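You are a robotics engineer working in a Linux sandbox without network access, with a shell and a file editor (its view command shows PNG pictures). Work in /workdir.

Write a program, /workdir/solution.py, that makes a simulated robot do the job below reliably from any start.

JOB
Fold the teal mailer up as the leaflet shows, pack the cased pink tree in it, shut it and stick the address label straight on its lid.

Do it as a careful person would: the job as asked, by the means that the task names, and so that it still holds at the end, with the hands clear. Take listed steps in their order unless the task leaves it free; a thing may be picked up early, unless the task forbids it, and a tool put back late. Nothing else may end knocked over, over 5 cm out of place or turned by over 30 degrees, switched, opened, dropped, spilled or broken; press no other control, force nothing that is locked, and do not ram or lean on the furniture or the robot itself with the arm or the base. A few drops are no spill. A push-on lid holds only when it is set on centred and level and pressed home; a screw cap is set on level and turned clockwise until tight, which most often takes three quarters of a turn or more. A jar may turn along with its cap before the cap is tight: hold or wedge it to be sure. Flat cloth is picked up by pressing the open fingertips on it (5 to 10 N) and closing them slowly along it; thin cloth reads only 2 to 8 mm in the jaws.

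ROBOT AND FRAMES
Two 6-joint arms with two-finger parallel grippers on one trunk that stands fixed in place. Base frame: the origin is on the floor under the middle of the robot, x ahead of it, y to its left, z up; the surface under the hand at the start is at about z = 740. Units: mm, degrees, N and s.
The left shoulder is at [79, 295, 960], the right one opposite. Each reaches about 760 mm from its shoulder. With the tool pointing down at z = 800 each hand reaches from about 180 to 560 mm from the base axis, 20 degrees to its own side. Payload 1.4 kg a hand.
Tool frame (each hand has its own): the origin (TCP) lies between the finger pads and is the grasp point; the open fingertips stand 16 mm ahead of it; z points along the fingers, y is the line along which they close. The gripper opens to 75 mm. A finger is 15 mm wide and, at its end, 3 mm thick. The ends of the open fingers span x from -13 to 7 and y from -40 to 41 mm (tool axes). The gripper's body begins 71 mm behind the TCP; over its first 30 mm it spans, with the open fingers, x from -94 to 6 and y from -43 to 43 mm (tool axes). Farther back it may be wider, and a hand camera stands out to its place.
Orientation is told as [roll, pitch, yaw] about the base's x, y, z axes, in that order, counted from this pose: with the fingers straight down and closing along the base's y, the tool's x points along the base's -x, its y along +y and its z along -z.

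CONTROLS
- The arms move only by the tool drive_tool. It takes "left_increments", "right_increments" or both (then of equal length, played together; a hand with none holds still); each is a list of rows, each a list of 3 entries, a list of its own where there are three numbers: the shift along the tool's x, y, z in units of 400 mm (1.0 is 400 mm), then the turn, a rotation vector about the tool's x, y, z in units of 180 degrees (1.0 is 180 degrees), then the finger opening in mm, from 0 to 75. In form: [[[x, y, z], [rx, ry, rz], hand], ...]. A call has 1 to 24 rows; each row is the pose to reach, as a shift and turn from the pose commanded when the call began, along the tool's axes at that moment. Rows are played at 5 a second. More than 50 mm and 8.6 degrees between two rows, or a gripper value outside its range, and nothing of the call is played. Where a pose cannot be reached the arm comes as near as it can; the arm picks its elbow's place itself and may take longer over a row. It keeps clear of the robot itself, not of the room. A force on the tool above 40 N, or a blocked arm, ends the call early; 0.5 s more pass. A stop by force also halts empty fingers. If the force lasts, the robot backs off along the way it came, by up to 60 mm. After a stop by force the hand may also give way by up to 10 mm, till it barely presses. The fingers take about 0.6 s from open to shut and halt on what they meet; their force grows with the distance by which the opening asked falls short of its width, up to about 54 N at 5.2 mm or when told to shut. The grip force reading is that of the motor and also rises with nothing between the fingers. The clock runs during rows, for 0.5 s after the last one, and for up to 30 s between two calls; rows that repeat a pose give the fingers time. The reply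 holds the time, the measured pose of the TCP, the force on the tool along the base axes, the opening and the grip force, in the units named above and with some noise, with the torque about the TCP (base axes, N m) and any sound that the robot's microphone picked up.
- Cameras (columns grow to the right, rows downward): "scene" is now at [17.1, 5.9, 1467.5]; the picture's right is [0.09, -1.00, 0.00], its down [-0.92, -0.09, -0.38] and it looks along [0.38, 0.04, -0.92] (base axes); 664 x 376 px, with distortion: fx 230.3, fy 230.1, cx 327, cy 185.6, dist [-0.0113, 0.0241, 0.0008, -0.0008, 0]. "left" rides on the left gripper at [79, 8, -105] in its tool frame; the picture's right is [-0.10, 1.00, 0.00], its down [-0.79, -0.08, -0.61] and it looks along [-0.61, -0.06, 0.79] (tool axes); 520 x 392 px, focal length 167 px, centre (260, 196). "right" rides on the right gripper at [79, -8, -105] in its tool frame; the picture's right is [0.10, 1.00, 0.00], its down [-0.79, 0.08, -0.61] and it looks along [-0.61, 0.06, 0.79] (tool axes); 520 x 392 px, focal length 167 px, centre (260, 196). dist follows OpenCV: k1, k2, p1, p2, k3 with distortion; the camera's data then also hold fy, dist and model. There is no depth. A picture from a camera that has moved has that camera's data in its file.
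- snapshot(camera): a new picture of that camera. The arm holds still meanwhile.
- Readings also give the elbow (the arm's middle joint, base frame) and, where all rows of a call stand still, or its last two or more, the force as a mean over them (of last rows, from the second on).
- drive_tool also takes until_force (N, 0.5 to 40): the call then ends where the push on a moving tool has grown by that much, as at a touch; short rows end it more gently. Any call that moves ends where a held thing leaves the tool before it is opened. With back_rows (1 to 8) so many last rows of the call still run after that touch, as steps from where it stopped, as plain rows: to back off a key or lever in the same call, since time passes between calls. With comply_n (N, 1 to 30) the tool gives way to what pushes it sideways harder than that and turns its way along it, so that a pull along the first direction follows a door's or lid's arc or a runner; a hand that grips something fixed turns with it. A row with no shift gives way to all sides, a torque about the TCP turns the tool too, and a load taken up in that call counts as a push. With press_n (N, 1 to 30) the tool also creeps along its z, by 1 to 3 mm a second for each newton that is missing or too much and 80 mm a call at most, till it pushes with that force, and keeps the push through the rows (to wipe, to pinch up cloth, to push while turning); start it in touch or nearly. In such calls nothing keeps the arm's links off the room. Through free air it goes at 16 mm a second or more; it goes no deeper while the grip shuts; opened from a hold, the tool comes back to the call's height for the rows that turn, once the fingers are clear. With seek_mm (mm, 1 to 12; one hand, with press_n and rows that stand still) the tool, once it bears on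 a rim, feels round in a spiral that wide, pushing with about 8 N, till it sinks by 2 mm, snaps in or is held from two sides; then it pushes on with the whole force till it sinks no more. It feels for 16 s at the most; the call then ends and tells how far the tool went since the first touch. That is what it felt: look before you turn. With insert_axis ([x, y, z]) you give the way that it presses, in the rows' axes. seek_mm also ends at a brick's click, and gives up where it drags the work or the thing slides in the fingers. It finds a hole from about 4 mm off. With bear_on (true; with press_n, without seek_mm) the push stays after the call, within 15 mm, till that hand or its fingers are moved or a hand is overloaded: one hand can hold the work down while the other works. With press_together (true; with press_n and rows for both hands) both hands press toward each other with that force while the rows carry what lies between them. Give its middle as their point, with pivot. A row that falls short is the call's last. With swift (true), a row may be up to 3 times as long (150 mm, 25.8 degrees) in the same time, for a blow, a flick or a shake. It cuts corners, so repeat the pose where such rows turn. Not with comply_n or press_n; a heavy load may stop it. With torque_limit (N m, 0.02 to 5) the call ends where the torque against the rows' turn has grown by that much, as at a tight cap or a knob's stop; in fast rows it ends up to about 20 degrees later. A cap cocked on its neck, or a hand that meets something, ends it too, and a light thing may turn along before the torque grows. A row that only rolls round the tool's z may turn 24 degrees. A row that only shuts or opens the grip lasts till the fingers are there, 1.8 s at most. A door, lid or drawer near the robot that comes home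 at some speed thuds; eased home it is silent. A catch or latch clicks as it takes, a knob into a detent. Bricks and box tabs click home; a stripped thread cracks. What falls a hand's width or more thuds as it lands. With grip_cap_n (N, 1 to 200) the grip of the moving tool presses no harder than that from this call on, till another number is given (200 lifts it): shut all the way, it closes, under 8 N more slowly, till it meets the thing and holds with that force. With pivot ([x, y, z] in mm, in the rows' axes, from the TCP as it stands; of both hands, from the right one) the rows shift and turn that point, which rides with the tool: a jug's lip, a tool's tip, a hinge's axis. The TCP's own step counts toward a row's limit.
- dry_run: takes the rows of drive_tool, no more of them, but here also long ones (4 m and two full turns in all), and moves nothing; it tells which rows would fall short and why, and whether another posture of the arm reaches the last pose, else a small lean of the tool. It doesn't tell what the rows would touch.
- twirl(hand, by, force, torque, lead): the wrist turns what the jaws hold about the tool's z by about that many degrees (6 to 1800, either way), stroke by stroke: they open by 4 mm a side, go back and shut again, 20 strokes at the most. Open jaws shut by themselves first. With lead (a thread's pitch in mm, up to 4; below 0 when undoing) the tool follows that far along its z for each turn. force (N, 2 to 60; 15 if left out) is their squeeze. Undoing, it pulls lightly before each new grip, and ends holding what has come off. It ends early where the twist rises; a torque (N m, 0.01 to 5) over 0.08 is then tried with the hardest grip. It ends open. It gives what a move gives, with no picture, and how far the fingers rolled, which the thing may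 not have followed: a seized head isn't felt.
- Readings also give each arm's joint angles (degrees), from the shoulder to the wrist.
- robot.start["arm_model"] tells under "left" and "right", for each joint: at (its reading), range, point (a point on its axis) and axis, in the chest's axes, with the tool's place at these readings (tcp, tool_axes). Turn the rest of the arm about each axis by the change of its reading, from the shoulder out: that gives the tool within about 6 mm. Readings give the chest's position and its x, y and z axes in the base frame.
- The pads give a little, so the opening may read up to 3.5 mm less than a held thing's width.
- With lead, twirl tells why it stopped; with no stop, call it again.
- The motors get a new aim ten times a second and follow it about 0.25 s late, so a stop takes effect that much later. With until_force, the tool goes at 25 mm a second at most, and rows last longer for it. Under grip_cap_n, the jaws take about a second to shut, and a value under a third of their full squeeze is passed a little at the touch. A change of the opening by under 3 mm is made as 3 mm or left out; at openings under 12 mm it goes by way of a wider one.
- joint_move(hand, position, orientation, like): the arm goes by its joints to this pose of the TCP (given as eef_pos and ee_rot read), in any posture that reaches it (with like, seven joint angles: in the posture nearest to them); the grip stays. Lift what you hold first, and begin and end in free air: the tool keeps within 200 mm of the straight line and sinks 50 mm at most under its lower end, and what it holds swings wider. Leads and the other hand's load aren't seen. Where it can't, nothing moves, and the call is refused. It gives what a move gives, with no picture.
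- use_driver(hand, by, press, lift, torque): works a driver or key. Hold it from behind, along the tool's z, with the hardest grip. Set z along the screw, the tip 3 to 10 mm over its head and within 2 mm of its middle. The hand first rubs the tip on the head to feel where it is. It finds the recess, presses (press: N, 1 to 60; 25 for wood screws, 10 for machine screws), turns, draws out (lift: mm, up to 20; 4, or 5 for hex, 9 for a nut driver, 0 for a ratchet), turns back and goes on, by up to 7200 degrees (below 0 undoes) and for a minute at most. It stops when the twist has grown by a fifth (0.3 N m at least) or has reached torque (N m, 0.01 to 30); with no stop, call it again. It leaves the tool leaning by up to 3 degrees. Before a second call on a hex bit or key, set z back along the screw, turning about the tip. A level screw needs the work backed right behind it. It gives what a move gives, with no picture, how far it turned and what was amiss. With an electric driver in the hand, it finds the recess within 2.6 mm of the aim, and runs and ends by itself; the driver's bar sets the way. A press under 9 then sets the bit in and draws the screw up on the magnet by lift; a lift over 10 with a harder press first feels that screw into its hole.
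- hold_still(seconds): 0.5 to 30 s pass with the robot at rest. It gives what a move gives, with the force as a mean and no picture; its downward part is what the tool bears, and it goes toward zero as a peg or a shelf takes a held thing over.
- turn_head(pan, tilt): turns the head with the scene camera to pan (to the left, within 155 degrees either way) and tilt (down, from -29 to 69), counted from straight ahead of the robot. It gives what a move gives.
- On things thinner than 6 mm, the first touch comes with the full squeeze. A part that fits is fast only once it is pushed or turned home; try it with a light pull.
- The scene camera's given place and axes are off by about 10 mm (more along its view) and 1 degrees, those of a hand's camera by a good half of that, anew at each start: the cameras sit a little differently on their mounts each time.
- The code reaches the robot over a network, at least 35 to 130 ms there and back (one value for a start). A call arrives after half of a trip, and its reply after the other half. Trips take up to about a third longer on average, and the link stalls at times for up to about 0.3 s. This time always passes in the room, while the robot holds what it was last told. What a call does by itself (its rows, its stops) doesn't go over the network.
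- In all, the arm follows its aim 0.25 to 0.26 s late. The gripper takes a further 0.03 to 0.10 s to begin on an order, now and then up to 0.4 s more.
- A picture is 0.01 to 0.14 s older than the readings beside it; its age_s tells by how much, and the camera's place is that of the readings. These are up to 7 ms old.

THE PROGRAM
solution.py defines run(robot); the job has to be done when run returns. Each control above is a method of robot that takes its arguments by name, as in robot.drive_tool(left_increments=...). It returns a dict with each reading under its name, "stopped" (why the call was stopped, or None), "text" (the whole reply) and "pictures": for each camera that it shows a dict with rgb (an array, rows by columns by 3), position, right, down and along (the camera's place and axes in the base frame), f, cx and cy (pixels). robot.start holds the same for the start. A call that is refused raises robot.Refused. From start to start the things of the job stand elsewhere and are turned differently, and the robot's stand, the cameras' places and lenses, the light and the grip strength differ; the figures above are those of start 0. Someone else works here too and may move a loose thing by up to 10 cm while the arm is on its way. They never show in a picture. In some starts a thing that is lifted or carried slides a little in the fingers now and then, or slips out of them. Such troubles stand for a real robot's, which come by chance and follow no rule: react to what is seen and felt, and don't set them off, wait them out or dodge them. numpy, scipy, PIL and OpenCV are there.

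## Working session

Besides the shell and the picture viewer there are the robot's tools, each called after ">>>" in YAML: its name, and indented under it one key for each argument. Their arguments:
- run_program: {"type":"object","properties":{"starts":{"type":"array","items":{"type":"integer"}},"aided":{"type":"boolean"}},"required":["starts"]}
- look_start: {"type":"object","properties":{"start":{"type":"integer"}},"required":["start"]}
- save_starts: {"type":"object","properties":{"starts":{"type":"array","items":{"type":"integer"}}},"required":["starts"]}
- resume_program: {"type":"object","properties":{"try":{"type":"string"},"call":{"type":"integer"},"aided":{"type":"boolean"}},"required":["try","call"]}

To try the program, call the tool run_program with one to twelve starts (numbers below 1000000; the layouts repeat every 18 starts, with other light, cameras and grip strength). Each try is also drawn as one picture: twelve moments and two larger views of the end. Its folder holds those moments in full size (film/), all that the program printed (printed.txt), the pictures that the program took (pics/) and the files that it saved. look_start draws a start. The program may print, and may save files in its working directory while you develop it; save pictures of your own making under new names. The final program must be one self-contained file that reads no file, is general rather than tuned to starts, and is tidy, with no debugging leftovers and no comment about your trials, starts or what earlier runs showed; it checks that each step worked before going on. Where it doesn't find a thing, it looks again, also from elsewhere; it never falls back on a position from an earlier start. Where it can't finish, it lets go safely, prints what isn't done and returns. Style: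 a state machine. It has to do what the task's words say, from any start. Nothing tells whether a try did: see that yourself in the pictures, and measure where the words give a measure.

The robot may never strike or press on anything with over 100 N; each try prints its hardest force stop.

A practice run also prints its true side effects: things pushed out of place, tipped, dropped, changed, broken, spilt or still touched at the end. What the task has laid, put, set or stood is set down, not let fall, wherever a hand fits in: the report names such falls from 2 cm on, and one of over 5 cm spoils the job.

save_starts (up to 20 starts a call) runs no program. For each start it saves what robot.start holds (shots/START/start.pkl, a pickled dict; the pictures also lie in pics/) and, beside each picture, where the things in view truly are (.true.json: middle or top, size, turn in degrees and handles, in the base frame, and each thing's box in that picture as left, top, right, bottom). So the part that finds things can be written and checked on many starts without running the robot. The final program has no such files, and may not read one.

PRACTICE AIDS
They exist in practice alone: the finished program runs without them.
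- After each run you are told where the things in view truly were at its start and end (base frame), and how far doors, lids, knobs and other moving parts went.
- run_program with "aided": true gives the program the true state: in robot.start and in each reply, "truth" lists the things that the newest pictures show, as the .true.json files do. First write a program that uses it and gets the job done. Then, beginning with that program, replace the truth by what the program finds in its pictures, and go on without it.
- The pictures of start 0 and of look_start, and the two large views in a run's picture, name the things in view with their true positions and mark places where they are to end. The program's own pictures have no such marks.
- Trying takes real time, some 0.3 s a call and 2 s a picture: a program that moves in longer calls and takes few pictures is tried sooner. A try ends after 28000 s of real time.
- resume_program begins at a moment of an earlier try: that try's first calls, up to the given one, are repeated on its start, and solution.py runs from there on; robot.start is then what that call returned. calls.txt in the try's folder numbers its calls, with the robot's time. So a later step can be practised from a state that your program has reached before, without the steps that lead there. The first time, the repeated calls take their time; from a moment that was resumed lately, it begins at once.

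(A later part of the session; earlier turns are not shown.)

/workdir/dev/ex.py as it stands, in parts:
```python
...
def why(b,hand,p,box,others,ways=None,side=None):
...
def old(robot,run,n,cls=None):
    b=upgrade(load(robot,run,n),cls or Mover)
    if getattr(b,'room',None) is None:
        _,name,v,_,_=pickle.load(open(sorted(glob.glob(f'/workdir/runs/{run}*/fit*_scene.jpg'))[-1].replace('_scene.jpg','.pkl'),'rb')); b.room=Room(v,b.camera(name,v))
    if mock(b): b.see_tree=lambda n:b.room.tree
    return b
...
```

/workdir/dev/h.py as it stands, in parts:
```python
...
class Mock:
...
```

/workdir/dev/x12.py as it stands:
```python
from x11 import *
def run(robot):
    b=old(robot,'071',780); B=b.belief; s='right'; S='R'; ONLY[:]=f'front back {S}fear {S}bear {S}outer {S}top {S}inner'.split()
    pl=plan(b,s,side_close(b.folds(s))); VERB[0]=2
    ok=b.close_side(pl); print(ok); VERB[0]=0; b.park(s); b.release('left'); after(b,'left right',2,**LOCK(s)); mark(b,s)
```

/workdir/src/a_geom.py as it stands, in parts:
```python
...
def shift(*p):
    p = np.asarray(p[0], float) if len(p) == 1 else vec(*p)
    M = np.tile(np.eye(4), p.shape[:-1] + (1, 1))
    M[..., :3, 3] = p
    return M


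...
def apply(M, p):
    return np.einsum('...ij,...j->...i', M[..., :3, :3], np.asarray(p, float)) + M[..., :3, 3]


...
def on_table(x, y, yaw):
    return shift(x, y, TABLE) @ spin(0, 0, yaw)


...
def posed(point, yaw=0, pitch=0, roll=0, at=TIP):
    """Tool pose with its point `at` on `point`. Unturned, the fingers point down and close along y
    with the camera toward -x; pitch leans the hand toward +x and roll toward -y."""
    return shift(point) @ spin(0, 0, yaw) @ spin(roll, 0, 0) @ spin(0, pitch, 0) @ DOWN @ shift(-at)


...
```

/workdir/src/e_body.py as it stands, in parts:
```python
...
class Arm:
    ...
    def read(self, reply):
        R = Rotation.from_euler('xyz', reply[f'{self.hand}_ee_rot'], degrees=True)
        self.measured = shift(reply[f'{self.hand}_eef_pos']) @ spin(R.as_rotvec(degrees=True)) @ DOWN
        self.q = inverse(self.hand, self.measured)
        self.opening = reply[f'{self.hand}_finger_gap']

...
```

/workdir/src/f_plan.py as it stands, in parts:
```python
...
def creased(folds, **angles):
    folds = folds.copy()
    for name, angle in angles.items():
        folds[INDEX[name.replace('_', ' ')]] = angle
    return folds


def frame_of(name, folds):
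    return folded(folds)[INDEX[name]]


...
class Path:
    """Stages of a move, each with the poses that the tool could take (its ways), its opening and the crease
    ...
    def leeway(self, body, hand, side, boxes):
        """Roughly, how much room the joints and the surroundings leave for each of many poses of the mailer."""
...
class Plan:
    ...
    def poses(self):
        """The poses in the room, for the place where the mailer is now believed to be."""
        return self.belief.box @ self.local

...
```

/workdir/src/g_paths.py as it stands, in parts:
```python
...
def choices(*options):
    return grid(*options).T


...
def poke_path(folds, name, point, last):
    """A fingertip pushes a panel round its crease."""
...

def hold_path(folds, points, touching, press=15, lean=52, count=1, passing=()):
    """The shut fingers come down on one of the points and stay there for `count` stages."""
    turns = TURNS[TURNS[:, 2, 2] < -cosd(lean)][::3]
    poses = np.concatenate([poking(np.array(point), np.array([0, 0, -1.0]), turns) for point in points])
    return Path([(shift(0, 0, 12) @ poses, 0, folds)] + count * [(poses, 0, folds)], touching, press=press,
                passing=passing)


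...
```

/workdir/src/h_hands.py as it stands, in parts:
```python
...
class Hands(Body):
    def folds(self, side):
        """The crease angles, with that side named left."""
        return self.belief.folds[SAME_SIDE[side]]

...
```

>>> resume_program:
  try: "071_start8"
  call: 780
  aided: true

```text
start 8: the program ran to its end; ended at 1408 s after 51 calls; force stops 0; side effects: none; picture: runs/072_start8/film.png
truly, at the start (base frame, mm): teal mailer middle [401.0, 14.0, 741.0], turned -96.0 degrees; cased pink tree middle [578.0, 191.0, 760.0], turned 142.0 degrees; teal mailer inside top [405.0, 14.0, 743.0], turned -96.0 degrees; address label middle [566.0, -280.0, 815.0], turned -73.0 degrees; orange carnelian tree middle [371.0, 485.0, 772.0], turned -90.0 degrees; yellow citrine tree middle [406.0, 425.0, 772.0], turned -90.0 degrees; purple amethyst tree middle [451.0, 485.0, 772.0], turned -90.0 degrees; blue sodalite tree middle [486.0, 425.0, 772.0], turned -90.0 degrees; stepped side middle [483.0, 551.0, 850.0], turned -90.0 degrees; stepped side middle [483.0, 599.0, 850.0], turned -90.0 degrees; slotted block middle [484.0, 575.0, 750.0], turned -90.0 degrees; green aventurine tree middle [536.0, 485.0, 772.0], turned -90.0 degrees; new roller middle [531.0, -750.0, 766.0], turned -90.0 degrees; roller cradle middle [531.0, -745.0, 752.0], turned -90.0 degrees; red garnet tree middle [571.0, 425.0, 772.0], turned -90.0 degrees; teal mailer left inner wall middle [421.0, 195.0, 741.0], turned to 0.0 degrees (shut 90.0, open 0.0)
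truly, at the end (base frame, mm): teal mailer middle [399.0, 19.0, 741.0], turned -82.0 degrees; cased pink tree middle [641.0, 347.0, 760.0], turned 179.0 degrees; teal mailer inside top [403.0, 19.0, 743.0], turned -82.0 degrees; address label middle [566.0, -280.0, 815.0], turned -73.0 degrees; orange carnelian tree middle [371.0, 485.0, 772.0], turned -90.0 degrees; yellow citrine tree middle [406.0, 425.0, 772.0], turned -90.0 degrees; purple amethyst tree middle [451.0, 485.0, 772.0], turned -90.0 degrees; blue sodalite tree middle [486.0, 425.0, 772.0], turned -90.0 degrees; stepped side middle [483.0, 551.0, 850.0], turned -90.0 degrees; stepped side middle [483.0, 599.0, 850.0], turned -90.0 degrees; green aventurine tree middle [536.0, 485.0, 772.0], turned -90.0 degrees; slotted block middle [484.0, 575.0, 750.0], turned -90.0 degrees; red garnet tree middle [571.0, 425.0, 772.0], turned -90.0 degrees; teal mailer left lid wing middle [453.0, 125.0, 858.0], turned to 0.5 degrees (shut 90.0, open 0.0); teal mailer left wall top middle [388.0, 103.0, 800.0], turned to 79.1 degrees (shut 90.0, open 0.0); label feeder middle [604.0, -269.0, 777.0], turned -73.0 degrees
truly, parts that move: teal mailer left inner wall turns from 90 (shut) to 0 (open) degrees: 0 at the start, 0 to 111.3 on the way, 100.1 at the end; teal mailer left lid wing turns from 90 (shut) to 0 (open) degrees: 0.5 at the start, 0.5 to 0.5 on the way, 0.5 at the end; teal mailer left wall top turns from 90 (shut) to 0 (open) degrees: 1 at the start, 1 to 96.8 on the way, 79.1 at the end; teal mailer front wall turns from 90 (shut) to 0 (open) degrees: 85.2 at the start, 84.6 to 90.9 on the way, 88.7 at the end; teal mailer right front ear turns from 90 (shut) to 0 (open) degrees: 79.3 at the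 start, 79.2 to 93.5 on the way, 89.5 at the end; teal mailer lid turns from 90 (shut) to 0 (open) degrees: 0.4 at the start, 0.2 to 0.4 on the way, 0.2 at the end; teal mailer right back ear turns from 90 (shut) to 0 (open) degrees: 77.8 at the start, 77.7 to 92.3 on the way, 89.5 at the end; teal mailer left front ear turns from 90 (shut) to 0 (open) degrees: 80.8 at the start, 80.8 to 90 on the way, 89.5 at the end
plan right  slack 8.6 cost 0.1 [[-0.0, -40.0, 42.0], [-0.0, -40.0, 0.0]]
   fit 783 right 0.85 327
783  | front 89 back 84 Rfear 81 Rbear 78 Router 24 Rtop 61 Rinner 14 0
789 lag -0.2 push 1.8 gap 75.0 tip [ 12.  -98.2  60. ] | front 88 back 84 Rfear 84 Rbear 79 Router 43 Rtop 61 Rinner 14 0
791 lag 5.2 push 1.8 gap 75.0 tip [ 12.8 -91.4  65.2] | front 88 back 84 Rfear 86 Rbear 82 Router 52 Rtop 61 Rinner 14 0
793 lag 1.6 push 2.4 gap 75.0 tip [ 13.2 -76.7  71.8] | front 88 back 84 Rfear 88 Rbear 86 Router 72 Rtop 61 Rinner 14 0
795 lag -0.1 push 2.6 gap 75.0 tip [ 12.7 -63.   74.3] | front 88 back 84 Rfear 90 Rbear 90 Router 90 Rtop 61 Rinner 14 0
799 lag -0.8 push 1.3 gap 45.6 tip [ 15.1 -64.3  48.6] | front 88 back 84 Rfear 90 Rbear 90 Router 90 Rtop 84 Rinner 31 0
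801 lag -0.6 push 2.0 gap 45.6 tip [ 14.9 -65.2  35.9] | front 88 back 84 Rfear 90 Rbear 90 Router 90 Rtop 88 Rinner 39 0
803 lag -1.9 push 1.9 gap 39.2 tip [ 14.6 -67.6  34.4] | front 88 back 84 Rfear 90 Rbear 90 Router 90 Rtop 91 Rinner 44 0
805 lag 1.4 push 2.1 gap 38.8 tip [ 16.1 -68.9  28.9] | front 89 back 85 Rfear 90 Rbear 90 Router 90 Rtop 93 Rinner 46 0
807 lag -1.4 push 2.3 gap 27.8 tip [ 15.4 -73.   26. ] | front 89 back 85 Rfear 90 Rbear 90 Router 90 Rtop 95 Rinner 58 0
809 lag -0.7 push 2.1 gap 28.2 tip [ 15.5 -76.   23.8] | front 89 back 86 Rfear 90 Rbear 90 Router 90 Rtop 97 Rinner 62 0
811 lag -0.6 push 2.0 gap 22.0 tip [ 16.6 -76.9  24.2] | front 88 back 86 Rfear 94 Rbear 92 Router 91 Rtop 81 Rinner 84 0
814 lag -3.7 push 2.0 gap 11.0 tip [ 12.5 -83.7  21.4] | front 89 back 86 Rfear 90 Rbear 90 Router 90 Rtop 70 Rinner 110 0
816 lag -6.4 push 0.0 gap 10.4 tip [ 10.7 -87.2  22.2] | front 89 back 86 Rfear 90 Rbear 90 Router 90 Rtop 69 Rinner 111 1
  !! 818 heard: click, click
819 lag -17.5 push 16.0 gap 9.2 tip [  5.4 -84.6  19.9] | front 89 back 86 Rfear 90 Rbear 90 Router 90 Rtop 80 Rinner 100 0
821 lag -19.7 push 19.0 gap 14.4 tip [  4.8 -86.3  17.9] | front 89 back 86 Rfear 90 Rbear 90 Router 90 Rtop 80 Rinner 100 0
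True
831  | front 89 back 86 Rfear 90 Rbear 90 Router 90 Rtop 80 Rinner 99 0
## mark 831 right t=1408 real=144
```

```bash
cd /workdir; python3 - <<'E'
p='src/g_paths.py'; s=open(p).read()
a=s.index('def hold_path')
s=s[:a]+'''def tuck_grips():
    along, flip, pitch = choices((-35, 0, 35), (1, -1), (-45, -30, -15, 0, 15, 30))
    return posed(vec(253, along, CARD / 2), -90 * flip, pitch, -90 * flip), abs(pitch) / 40


@renewable
def tuck_hold(folds, passing=()):
    """The hand takes the tuck flap by its end, which steadies the lid."""
    grips, bias = tuck_grips()
    take = frame_of('tuck', folds) @ grips
    above = shift(48 * frame_of('tuck', folds)[:3, 0]) @ take
    return Path([(above, 34, folds), (take, 34, folds), (take, 3, folds)], ('tuck',), bias=bias, press=6,
                passing=passing, contact=PAD)


def wing_poke(folds):
    return poke_path(folds, 'left wing', (188, 116), 146)


@renewable
def tuck_roll(folds, last=112):
    def stage(tuck, gap, back_off=0):
        state = creased(folds, tuck=tuck)
        return shift(back_off * frame_of('tuck', state)[:3, 0]) @ frame_of('tuck', state) @ grips, gap, state

    (grips, bias), rest = tuck_grips(), folds[INDEX['tuck']]
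    return Path([stage(rest, 34, 48), stage(rest, 34)] + [stage(a, 3) for a in np.linspace(rest, last, 8)]
                + [stage(a, 3) for a in np.linspace(last, 0.6 * last, 4)[1:]] + [stage(0.6 * last, 34, 48)],
                ('tuck',), bias=bias, contact=PAD)


@renewable
def tuck_squeeze(folds):
    """The open hand comes down over the bent tuck flap. One finger leans the lid forward, the other
    takes the flap round, and the two press it flat on the lid."""
    along, flip, pitch = choices((-25, 25), (1, -1), (-40, -25, -10, 5, 20))

    def stage(lid, lean, gap, depth, tuck=None, clear=0):
        state = creased(folds, lid=lid, **({'tuck': tuck} if tuck else {}))
        pose = posed(vec(231.5 - depth, along, -clear), -90 * flip, pitch, -flip * (90 + lean), HEEL)
        return frame_of('lid', state) @ pose @ shift(0, 0.52 * gap * flip, 0), gap, state

    rest = folds[INDEX['lid']]
    return Path([stage(rest, rest - 10, 75, -45, clear=10), stage(rest, rest - 10, 75, 10, clear=10)]
                + [stage(lid, lid - 10, 75, 9) for lid in np.linspace(rest, 48, 4)]
                + [stage(48, *more) for more in ((38, 48, 9), (20, 43, 14, 90), (5, 37, 19, 115), (0, 29, 27, 135),
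                                                 (0, 18, 34, 155), (0, 6, 36, 174), (0, 66, 15, 108))]
                + [stage(20, 0, 66, 15, 108), stage(20, 0, 66, -40, 108, 8)],
                ('lid', 'tuck'), bias=abs(pitch) / 40, contact=PAD)


def lid_poke(folds):
    return poke_path(folds, 'lid', (212, 0), 180 - folds[INDEX['back']])


'''+s[a:]
open(p,'w').write(s)
E
cat > dev/t32.py <<'E'
from ex import *
b=old(Mock(),'072',831); B=b.belief; F=B.folds.copy(); print(F)
F=creased(F,lid=0,tuck=0,left_wing=0,right_wing=0)
F2=creased(F,left_wing=84,right_wing=84); F3=creased(F2,tuck=66); F4=creased(F3,tuck=106,lid=20)
p=tuck_squeeze(F3); 
for i in (1,5,6,9):
  print(i,[apply(inv(frame_of('lid',p.folds[i]))@p.poses[i,w],TIP+(0,s*.52*p.gaps[i],0)).round() for w in (2,7) for s in (1,-1)])
for name,p in (('hold',tuck_hold(F)),('wing',wing_poke(F)),('roll',tuck_roll(F2)),('squeeze',tuck_squeeze(F3)),('lid',lid_poke(F4))):
  print(name,p.slack.max(1).round())
  for h in (SIDE if name=='wing' else ['left']):
    for yaw in (-60,-30,0,30,60,90):
      print(h,f'{yaw:4}',*[' '.join(f"{max(l,-9):3.0f}" for l in p.leeway(b,h,'left',on_table(x,np.array((-100,-50,0,50,100)),yaw)))+' |' for x in (280,320,360,400,440)])
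E
cd dev; python3 t32.py
```

```text
[  2.9  86.1  87.4  -1.3   1.   71.2  80.   90.1  80.4  80.    0.2  90.   90.   89.7  80.  100.   -0.7]
1 [array([236., -31., -87.]), array([223., -31., -10.]), array([223., -19., -10.]), array([236., -19., -87.])]
5 [array([175., -31., -62.]), array([223., -31.,  -1.]), array([223., -19.,  -1.]), array([175., -19., -62.])]
6 [array([193., -31., -40.]), array([223., -31.,  -1.]), array([223., -19.,  -1.]), array([193., -19., -40.])]
9 [array([206., -31., -30.]), array([206., -31.,   0.]), array([206., -19.,   0.]), array([206., -19., -30.])]
hold [24. 24. 24.]
left  -60  -9  -9  -9  -1   8 |  -9  -9  -9   1  12 |  -9  -9  -9   2  14 |  -9  -9  -9  -2  13 |  -9  -9  -9  -9   8 |
left  -30  -9   7   8   6   1 |  -9  -9  -9  -9  -9 |  -9  -9  -9  -9  -9 |  -9  -9  -9  -9  -9 |  -9  -9  -9  -9  -9 |
left    0  26  30  32  31  29 |  20  24  27  26  25 |  13  18  20  21  20 |   2   9  12  13  13 |  -9  -9  -1  -0   1 |
left   30  35  36  36  37  37 |  34  38  38  39  40 |  30  34  36  37  37 |  25  29  31  33  33 |  19  23  26  27  27 |
left   60  35  36  36  36  34 |  35  36  36  36  36 |  34  35  36  38  38 |  32  34  36  38  40 |  28  33  36  38  39 |
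left   90  31  36  36  37  30 |  31  36  36  37  34 |  30  36  36  37  36 |  28  34  35  36  36 |  25  31  35  35  36 |
wing [18.  4.  4.  4.  4.  4.  4.  4.  4.  4.]
left  -60  -9  -9  -9  -9  -9 |  -9  -9  -9  -9  -9 |  -9  -9  -9  -9  -9 |  -9  -9  -9  -9  -9 |  -9  -9  -9  -9  -9 |
left  -30  15  16   9   4   1 |   7   1  -9  -9  -9 |   4  -1  -9  -9  -9 |   2  -9  -9  -9  -9 |  -9  -9  -9  -9  -9 |
left    0  37  34  37  34  32 |  37  39  37  37  29 |  33  33  32  30  25 |  30  27  25  24  22 |  24  23  22  18  13 |
left   30  28  26  29  31  29 |  30  30  32  34  29 |  35  33  34  35  34 |  42  43  40  38  34 |  39  40  41  42  34 |
left   60  22  22  21  21  21 |  28  28  28  28  25 |  33  33  30  30  30 |  38  41  40  39  37 |  40  39  38  37  36 |
left   90  10  10  10   9  10 |  18  18  15  15  12 |  21  25  22  19  21 |  23  27  22  28  30 |  31  31  31  31  36 |
right  -60  23  18   7  -9  -9 |  17  18   4  -9  -9 |  12  12  -0  -9  -9 |  -9  -9  -9  -9  -9 |  -9  -9  -9  -9  -9 |
right  -30  -9  -9  -9  -9  -9 |  -9  -9  -9  -9  -9 |  -9  -9  -9  -9  -9 |  -9  -9  -9  -9  -9 |  -9  -9  -9  -9  -9 |
right    0  -0  -9  -9  -9  -9 |  -9  -9  -9  -9  -9 |  -9  -9  -9  -9  -9 |  -9  -9  -9  -9  -9 |  -9  -9  -9  -9  -9 |
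right   30  -9  -9  -9  -9  -9 |  -9  -9  -9  -9  -9 |  -9  -9  -9  -9  -9 |  -9  -9  -9  -9  -9 |  -9  -9  -9  -9  -9 |
right   60   2  -9  -9  -9  -9 |   2  -9  -9  -9  -9 |  14  -1  -9  -9  -9 |  18   3  -0  -2  -9 |  19   8   5   2  -9 |
right   90  10  10  10   8   8 |  15  13  13  12   8 |  16  15  15  13   8 |  18  15  19  19  17 |  26  24  23  22  16 |
roll [20. 20. 20. 20. 20. 20. 20. 20. 20. 20. 20. 20. 20. 20.]
left  -60  -9  -9  -9  -9  -9 |  -9  -9  -9  -9  -9 |  -9  -9  -9  -9  -9 |  -9  -9  -9  -9  -9 |  -9  -9  -9  -9  -9 |
left  -30  -9  -9  -9  -9  -9 |  -9  -9  -9  -9  -9 |  -9  -9  -9  -9  -9 |  -9  -9  -9  -9  -9 |  -9  -9  -9  -9  -9 |
left    0  -9  -9  -9  -9  -9 |  -9  -9  -9  -9  -9 |  -9  -9  -9  -9  -9 |  -9  -9  -9  -9  -9 |  -9  -9  -9  -9  -9 |
left   30  -9  -9  -9  -9  -9 |  -9  -9  -9  -9  -9 |  -9  -9  -9  -9  -9 |  -9  -9  -9  -9  -9 |  -9  -9  -9  -9  -9 |
left   60  -9  -9  -9  -9  -9 |  -9  -9  -9  -9  -9 |  -9  -9  -9  -9  -9 |  -9  -9  -9  -9  -9 |  -9  -9  -9  -9  -9 |
left   90  -9  -9  -9  -9  -9 |  -9  -9  -9  -9  -9 |  -9  -9  -9  -9  -9 |  -9  -9  -9  -9  -9 |  -9  -9  -9  -9  -9 |
squeeze [34. 34. 34. 34. 34. 34. 34. 34. 34. 34. 34. 34. 34. 34. 34.]
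left  -60  -9  -9  -1  10  12 |  -9  -9  -9   8  12 |  -9  -9  -9   8  14 |  -9  -9  -9  -0  14 |  -9  -9  -9  -9   7 |
left  -30  -9   7  14  12  10 |  -9  -9   4   9   8 |  -9  -9  -9  -9   1 |  -9  -9  -9  -9  -9 |  -9  -9  -9  -9  -9 |
left    0  14  14  14  13  13 |  16  21  21  17  17 |   7  14  18  18  15 |  -9   2   9  12  14 |  -9  -9  -9  -9   0 |
left   30  13  14  14  14  17 |  21  21  21  21  18 |  25  27  27  30  23 |  20  24  27  26  26 |  12  17  21  23  24 |
left   60   4  10  17  17  17 |   4  15  17  17  18 |  14  24  24  25  25 |  20  23  30  33  35 |  18  27  32  35  36 |
left   90  -9  -9  -2   4   7 |  -9  -9   1   4   8 |  -9  -9   4  19  22 |  -9  -9   5  19  25 |  -9  -9   5  20  25 |
lid [18.  4.  4.  4.  4.  4.]
left  -60  -9  14  24  28  28 |  -9  12  23  29  29 |  -9   8  20  28  35 |  -9   1  16  25  32 |  -9  -9  10  20  28 |
left  -30  21  27  30  31  28 |  14  20  24  27  24 |   2  11  16  20  20 |  -9  -9   5  10  15 |  -9  -9  -9  -9  10 |
left    0  29  30  30  30  30 |  28  31  36  40  39 |  27  31  34  36  37 |  20  25  28  30  30 |  12  17  21  23  23 |
left   30  28  28  28  31  30 |  31  35  36  37  37 |  29  33  36  37  38 |  28  33  35  34  36 |  30  33  34  30  33 |
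left   60  28  30  31  32  29 |  30  30  36  38  40 |  28  34  39  40  41 |  34  38  41  41  43 |  34  34  36  42  42 |
left   90  34  34  32  31  30 |  37  36  38  35  34 |  34  35  39  42  39 |  30  35  37  39  43 |  35  40  42  39  42 |
```

```bash
cd /workdir; sed -i 's/pose @ shift(0, 0.52 \* gap \* flip, 0)/pose @ shift(0, -0.52 * gap * flip, 0)/' src/g_paths.py; cat > dev/t32.py <<'E'
from ex import *
b=old(Mock(),'072',831); B=b.belief; F=B.folds.copy()
F=creased(F,lid=0,tuck=0,left_wing=0,right_wing=0)
F2=creased(F,left_wing=84,right_wing=84); F3=creased(F2,tuck=66); F4=creased(F3,tuck=106,lid=20)
p=tuck_squeeze(F3); 
for i in (1,5,6,9):
  print(i,[apply(inv(frame_of('lid',p.folds[i]))@p.poses[i,w],TIP+(0,s*.52*p.gaps[i],0)).round() for w in (2,7) for s in (1,-1)])
why(b,'left',tuck_roll(F2),on_table(400,0,30),NOBODY,[2,3,8,9])
for name,p in (('roll',tuck_roll(F2,100)),('squeeze',tuck_squeeze(F3))):
  print(name,p.slack.max(1).round())
  for h in ['left']:
    for yaw in (-30,0,30,60,90):
      print(h,f'{yaw:4}',*[' '.join(f"{max(l,-9):3.0f}" for l in p.leeway(b,h,'left',on_table(x,np.array((-100,-50,0,50,100)),yaw)))+' |' for x in (320,360,400,440,480)])
E
cd dev; python3 t32.py | cut -c1-200
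```

```text
1 [array([223., -31., -10.]), array([209., -31.,  67.]), array([209., -19.,  67.]), array([223., -19., -10.])]
5 [array([223., -31.,  -1.]), array([271., -31.,  61.]), array([271., -19.,  61.]), array([223., -19.,  -1.])]
6 [array([223., -31.,  -1.]), array([254., -31.,  39.]), array([254., -19.,  39.]), array([223., -19.,  -1.])]
9 [array([206., -31.,   0.]), array([206., -31.,  30.]), array([206., -19.,  30.]), array([206., -19.,   0.])]
  way 2 0:J3=-17 1:J3=5 2:J3=5 9:J4=-120 10:J4=-84
  way 3 0:J3=-65 1:J3=-46 2:J3=-46 3:J3=-20 4:J3=2 8:J6=-161 9:J6=-175 10:J6=-166
  way 8 0:J3=-53 1:J3=-33 2:J3=-33 3:J6=161 4:J6=170 5:J6=-179 6:J6=-164 7:J4=116 8:J4=169 9:J4=201 10:J4=172 11:J4=122 12:J6=-160 13:J6=-151
  way 9 0:J6=149 1:J6=149 2:J6=149 3:J6=155 4:J6=160 5:J6=164 6:J6=168 7:J6=169 8:J4=-139 9:J4=-155 10:J4=-145 11:J6=168 12:J6=168 13:J6=-178
roll [22. 22. 22. 22. 22. 22. 22. 22. 22. 22. 22. 22. 22. 22.]
left  -30  -9  -9  -9  -9  -9 |  -9  -9  -9  -9  -9 |  -9  -9  -9  -9  -9 |  -9  -9  -9  -9  -9 |  -9  -9  -9  -9  -9 |
left    0  -9  -9  -9  -9  -9 |  -9  -9  -9  -9  -9 |  -9  -9  -9  -9  -9 |  -9  -9  -9  -9  -9 |  -9  -9  -9  -9  -9 |
left   30  -9  -9  -9  -9  -9 |  -9  -9  -9  -9  -9 |   5  -9  -9  -9  -9 |   3   2  -9  -9  -9 |   1   0  -0  -9  -9 |
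left   60  -9  -9  -9  -9  -9 |  -9  -9  -9  -9  -9 |  -9  -3  -9  -9  -9 |   0   3  -1  -9  -9 |   2   5   6   0  -9 |
left   90  -9  -9  -9  -9  -9 |  -9  -9  -9  -9  -9 |  -9  -9  -9  -9  -9 |  -9  -9  -9  -9  -9 |  -9  -9  -9  -9  -9 |
squeeze [25. 25. 25. 25. 25. 25. 25. 25. 25. 25. 25. 25. 25. 25. 25.]
left  -30  13  19  20  15  13 |   3  11  17  15  15 |  -9  -2   8   8  11 |  -9  -9  -9  -1   6 |  -9  -9  -9  -9  -9 |
left    0  17  17  17  19  19 |  23  27  27  24  20 |  17  22  25  25  22 |   8  14  19  21  22 |  -9   3  10  13  14 |
left   30  13  13  17  20  22 |  22  28  30  30  28 |  26  31  31  32  31 |  21  26  30  32  29 |  14  20  24  27  29 |
left   60   1  13  13  13  18 |  12  17  19  22  22 |  16  21  28  33  36 |  17  25  31  34  36 |  12  21  28  32  35 |
left   90  -9  -9  -1   2   8 |  -9  -9   1  18  22 |  -9  -9   1  17  25 |  -9  -9   1  18  25 |  -9  -9  -9  14  24 |
```

```bash
cd /workdir; python3 - <<'E'
p='src/g_paths.py'; s=open(p).read()
s=s.replace("""    along, flip, pitch = choices((-35, 0, 35), (1, -1), (-45, -30, -15, 0, 15, 30))
    return posed(vec(253, along, CARD / 2), -90 * flip, pitch, -90 * flip), abs(pitch) / 40""","""    along, flip, slant = choices((-30, 10, 48), (1, -1), (-30, -15, 0, 15, 30, 45, 60, 75))
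    return posed(vec(253 + slant / 10, along, CARD / 2), -90 * flip, slant * flip, -90 * flip), abs(slant) / 60""")
open(p,'w').write(s)
E
cat > dev/t32.py <<'E'
from ex import *
b=old(Mock(),'072',831); B=b.belief; F=B.folds.copy()
F=creased(F,lid=0,tuck=0,left_wing=0,right_wing=0)
F2=creased(F,left_wing=84,right_wing=84); F3=creased(F2,tuck=66); F4=creased(F3,tuck=106,lid=20)
p=tuck_roll(F2); print(p.poses[1,[-1,-9],:3,2]); print(p.slack[0].reshape(6,-1).round())
for name,p in (('roll',tuck_roll(F2,110)),('roll',tuck_roll(F2,125))):
  for h in ['left']:
    for yaw in (-30,-15,0,15,30,45,60,90):
      print(h,f'{yaw:4}',*[' '.join(f"{max(l,-9):3.0f}" for l in p.leeway(b,h,'left',on_table(x,np.array((-100,-50,0,50,100)),yaw)))+' |' for x in (320,360,400,440,480)])
E
cd dev; python3 t32.py | cut -c1-200
```

```text
[[-0.   1.  -0.3]
 [-0.   1.  -0.3]]
[[ 12.  18.   9.  -5.  -9. -12. -11. -12.]
 [-19.   1.  20.  21.  15.   1.  -9. -11.]
 [ 15.  18.  20.   2. -16. -15. -20. -21.]
 [-17.  -4.  14.  21.  18.  13.  -2. -17.]
 [ -2.  11.  20.  15.  -7. -17. -34. -33.]
 [ -7.  -9.  -2.   9.   9.  -8. -14. -14.]]
left  -30  -9  -9  -9  -9  -9 |  -9  -9  -9  -9  -9 |  -9  -9  -9  -9  -9 |  -9  -9  -9  -9  -9 |  -9  -9  -9  -9  -9 |
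left  -15  -9  -9  -9  -9  -9 |  -9  -9  -9  -9  -9 |  -9  -9  -9  -9  -9 |  -9  -9  -9  -9  -9 |  -9  -9  -9  -9  -9 |
left    0  -9  -9  -9  -9  -9 |  -9  -9  -9  -9  -9 |  -9  -9  -9  -9  -9 |  -9  -9  -9  -9  -9 |  -9  -9  -9  -9  -9 |
left   15  -9  -9  -9  -9  -9 |  -9  -9  -9  -9  -9 |  -9  -9  -9  -9  -9 |  -9  -9  -9  -9  -9 |  -9  -9  -9  -9  -9 |
left   30  -9  -9  -9  -9  -9 |  -9  -9  -9  -9  -9 |  -9  -9  -9  -9  -9 |  -9  -9  -9  -9  -9 |  -9  -9  -9  -9  -9 |
left   45  -9  -9  -9  -9  -9 |  -9  -9  -9  -9  -9 |  -9  -9  -9  -9  -9 |  -9  -9  -9  -9  -9 |  -9  -9  -9  -9  -9 |
left   60  -9  -9  -9  -9  -9 |  -9  -9  -9  -9  -9 |  -9  -9  -9  -9  -9 |  -9  -9  -9  -9  -9 |  -9  -9  -9  -9  -9 |
left   90  -9  -9  -9  -9  -9 |  -9  -9  -9  -9  -9 |  -9  -9  -9  -9  -9 |  -9  -9  -9  -9  -9 |  -9  -9  -9  -9  -9 |
left  -30  -9  -9  -9  -9  -9 |  -9  -9  -9  -9  -9 |  -9  -9  -9  -9  -9 |  -9  -9  -9  -9  -9 |  -9  -9  -9  -9  -9 |
left  -15  -9  -9  -9  -9  -9 |  -9  -9  -9  -9  -9 |  -9  -9  -9  -9  -9 |  -9  -9  -9  -9  -9 |  -9  -9  -9  -9  -9 |
left    0  -9  -9  -9  -9  -9 |  -9  -9  -9  -9  -9 |  -9  -9  -9  -9  -9 |  -9  -9  -9  -9  -9 |  -9  -9  -9  -9  -9 |
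left   15  -9  -9  -9  -9  -9 |  -9  -9  -9  -9  -9 |  -9  -9  -9  -9  -9 |  -9  -9  -9  -9  -9 |  -9  -9  -9  -9  -9 |
left   30  -9  -9  -9  -9  -9 |  -9  -9  -9  -9  -9 |  -9  -9  -9  -9  -9 |  -9  -9  -9  -9  -9 |  -9  -9  -9  -9  -9 |
left   45  -9  -9  -9  -9  -9 |  -9  -9  -9  -9  -9 |  -9  -9  -9  -9  -9 |  -9  -9  -9  -9  -9 |  -9  -9  -9  -9  -9 |
left   60  -9  -9  -9  -9  -9 |  -9  -9  -9  -9  -9 |  -9  -9  -9  -9  -9 |  -9  -9  -9  -9  -9 |  -9  -9  -9  -9  -9 |
left   90  -9  -9  -9  -9  -9 |  -9  -9  -9  -9  -9 |  -9  -9  -9  -9  -9 |  -9  -9  -9  -9  -9 |  -9  -9  -9  -9  -9 |
```

```bash
cd /workdir; sed -i 's/-90 \* flip, slant \* flip, -90 \* flip/-90 * flip, -slant * flip, -90 * flip/' src/g_paths.py; sed -i 's/tuck_roll(F2,125)/tuck_roll(F,140)/' dev/t32.py; cd dev; python3 t32.py | cut -c1-200
```

```text
[[-0.  -1.  -0.3]
 [-0.  -1.  -0.3]]
[[ -8.  -8.   9.  18.  17.  10.   1. -10.]
 [ 11.  18.  20.   4. -19. -15. -25. -21.]
 [-17.  -1.  20.  21.  18.   7.  -9. -12.]
 [ 15.  18.  14.  -1. -12. -11. -17. -16.]
 [ -9.  13.  20.  13.   2.  -6.  -9.  -8.]
 [  4.   8.  -2.  -9.  -6.  -9.  -7.  -9.]]
left  -30  -9  -9  -9  -9  -9 |  -9  -9  -9  -9  -9 |  -9  -9  -9  -9  -9 |  -9  -9  -9  -9  -9 |  -9  -9  -9  -9  -9 |
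left  -15  -9  -9  -9  -9  -9 |  -9  -9  -9  -9  -9 |  -9  -9  -9  -9  -9 |  -9  -9  -9  -9  -9 |  -9  -9  -9  -9  -9 |
left    0  -9  -9  -9  -9  -9 |  -9  -9  -9  -9  -9 |  -9  -9  -9  -9  -9 |  -9  -9  -9  -9  -9 |  -9  -9  -9  -9  -9 |
left   15  -9  -9  -9  -9  -9 |  -9  -9  -9  -9  -9 |  -9  -9  -9  -9  -9 |  -9  -9  -9  -9  -9 |  -1  -9  -9  -9  -9 |
left   30  -9  -9  -9  -9  -9 |  -9  -9  -9  -9  -9 |  -9  -9  -9  -9  -9 |  -9  -9  -9  -9  -9 |   1  -9  -9  -9  -9 |
left   45  -9  -9  -9  -9  -9 |  -9  -9  -9  -9  -9 |  -9  -9  -9  -9  -9 |  -1  -9  -9  -9  -9 |   1  -9  -9  -9  -9 |
left   60  -9  -9  -9  -9  -9 |  -9  -9  -9  -9  -9 |  -9  -9  -9  -9  -9 |  -9  -9  -9  -9  -9 |  -9  -3  -9  -9  -9 |
left   90  -9  -9  -9  -9  -9 |  -9  -9  -9  -9  -9 |  -9  -9  -9  -9  -9 |  -9  -9  -9  -9  -9 |  -9  -9  -9  -9  -9 |
left  -30  -9  -9  -9  -9  -9 |  -9  -9  -9  -9  -9 |  -9  -9  -9  -9  -9 |  -9  -9  -9  -9  -9 |  -9  -9  -9  -9  -9 |
left  -15  -9  -9  -9  -9  -9 |  -9  -9  -9  -9  -9 |  -9  -9  -9  -9  -9 |  -9  -9  -9  -9  -9 |  -9  -9  -9  -9  -9 |
left    0  -9  -9  -9  -9  -9 |  -9  -9  -9  -9  -9 |  -9  -9  -9  -9  -9 |  -9  -9  -9  -9  -9 |  -9  -9  -9  -9  -9 |
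left   15  -9  -9  -9  -9  -9 |  -9  -9  -9  -9  -9 |  -9  -9  -9  -9  -9 |  -9  -9  -9  -9  -9 |  -9  -9  -9  -9  -9 |
left   30  -9  -9  -9  -9  -9 |  -9  -9  -9  -9  -9 |  -9  -9  -9  -9  -9 |  -9  -9  -9  -9  -9 |  -9  -9  -9  -9  -9 |
left   45  -9  -9  -9  -9  -9 |  -9  -9  -9  -9  -9 |  -9  -9  -9  -9  -9 |  -9  -9  -9  -9  -9 |  -9  -9  -9  -9  -9 |
left   60  -9  -9  -9  -9  -9 |  -9  -9  -9  -9  -9 |  -9  -9  -9  -9  -9 |  -9  -9  -9  -9  -9 |  -9  -9  -9  -9  -9 |
left   90  -9  -9  -9  -9  -9 |  -9  -9  -9  -9  -9 |  -9  -9  -9  -9  -9 |  -9  -9  -9  -9  -9 |  -9  -9  -9  -9  -9 |
```

```bash
cd /workdir; ls; wc -l src/*.py dev/*.py | tail -70; cat solution.py
```

```text
dev
pics
runs
shots
solution.py
src
start0
w
   204 src/a_geom.py
   100 src/b_mailer.py
   254 src/c_sight.py
   103 src/d_belief.py
   168 src/dd_room.py
   334 src/e_body.py
   171 src/f_plan.py
   254 src/g_paths.py
   256 src/h_hands.py
    67 src/i_case.py
   115 src/j_mover.py
     7 dev/crop.py
   114 dev/ex.py
    36 dev/exp_calib.py
   104 dev/h.py
    59 dev/kin.py
    88 dev/lib0.py
   109 dev/model.py
    15 dev/mont.py
   118 dev/see.py
    21 dev/t1.py
    18 dev/t10.py
    17 dev/t11.py
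    14 dev/t12.py
    17 dev/t13.py
    15 dev/t14.py
    25 dev/t15.py
     9 dev/t16.py
    28 dev/t17.py
    12 dev/t18.py
    27 dev/t19.py
    20 dev/t2.py
    18 dev/t20.py
    19 dev/t21.py
    17 dev/t22.py
     8 dev/t23.py
    10 dev/t24.py
     8 dev/t25.py
     8 dev/t26.py
     9 dev/t27.py
     9 dev/t28.py
    10 dev/t29.py
     9 dev/t3.py
    12 dev/t30.py
     7 dev/t31.py
     9 dev/t32.py
    30 dev/t4.py
    11 dev/t5.py
    22 dev/t6.py
    42 dev/t7.py
    20 dev/t8.py
    34 dev/t9.py
    16 dev/top.py
    34 dev/vis0.py
    22 dev/x1.py
     6 dev/x10.py
    18 dev/x11.py
     5 dev/x12.py
    26 dev/x2.py
    17 dev/x3.py
    11 dev/x4.py
    12 dev/x5.py
    34 dev/x6.py
    16 dev/x7.py
    12 dev/x8.py
    21 dev/x9.py
  3461 total
import sys; sys.path.insert(0,'/workdir/dev')
from x12 import run
```

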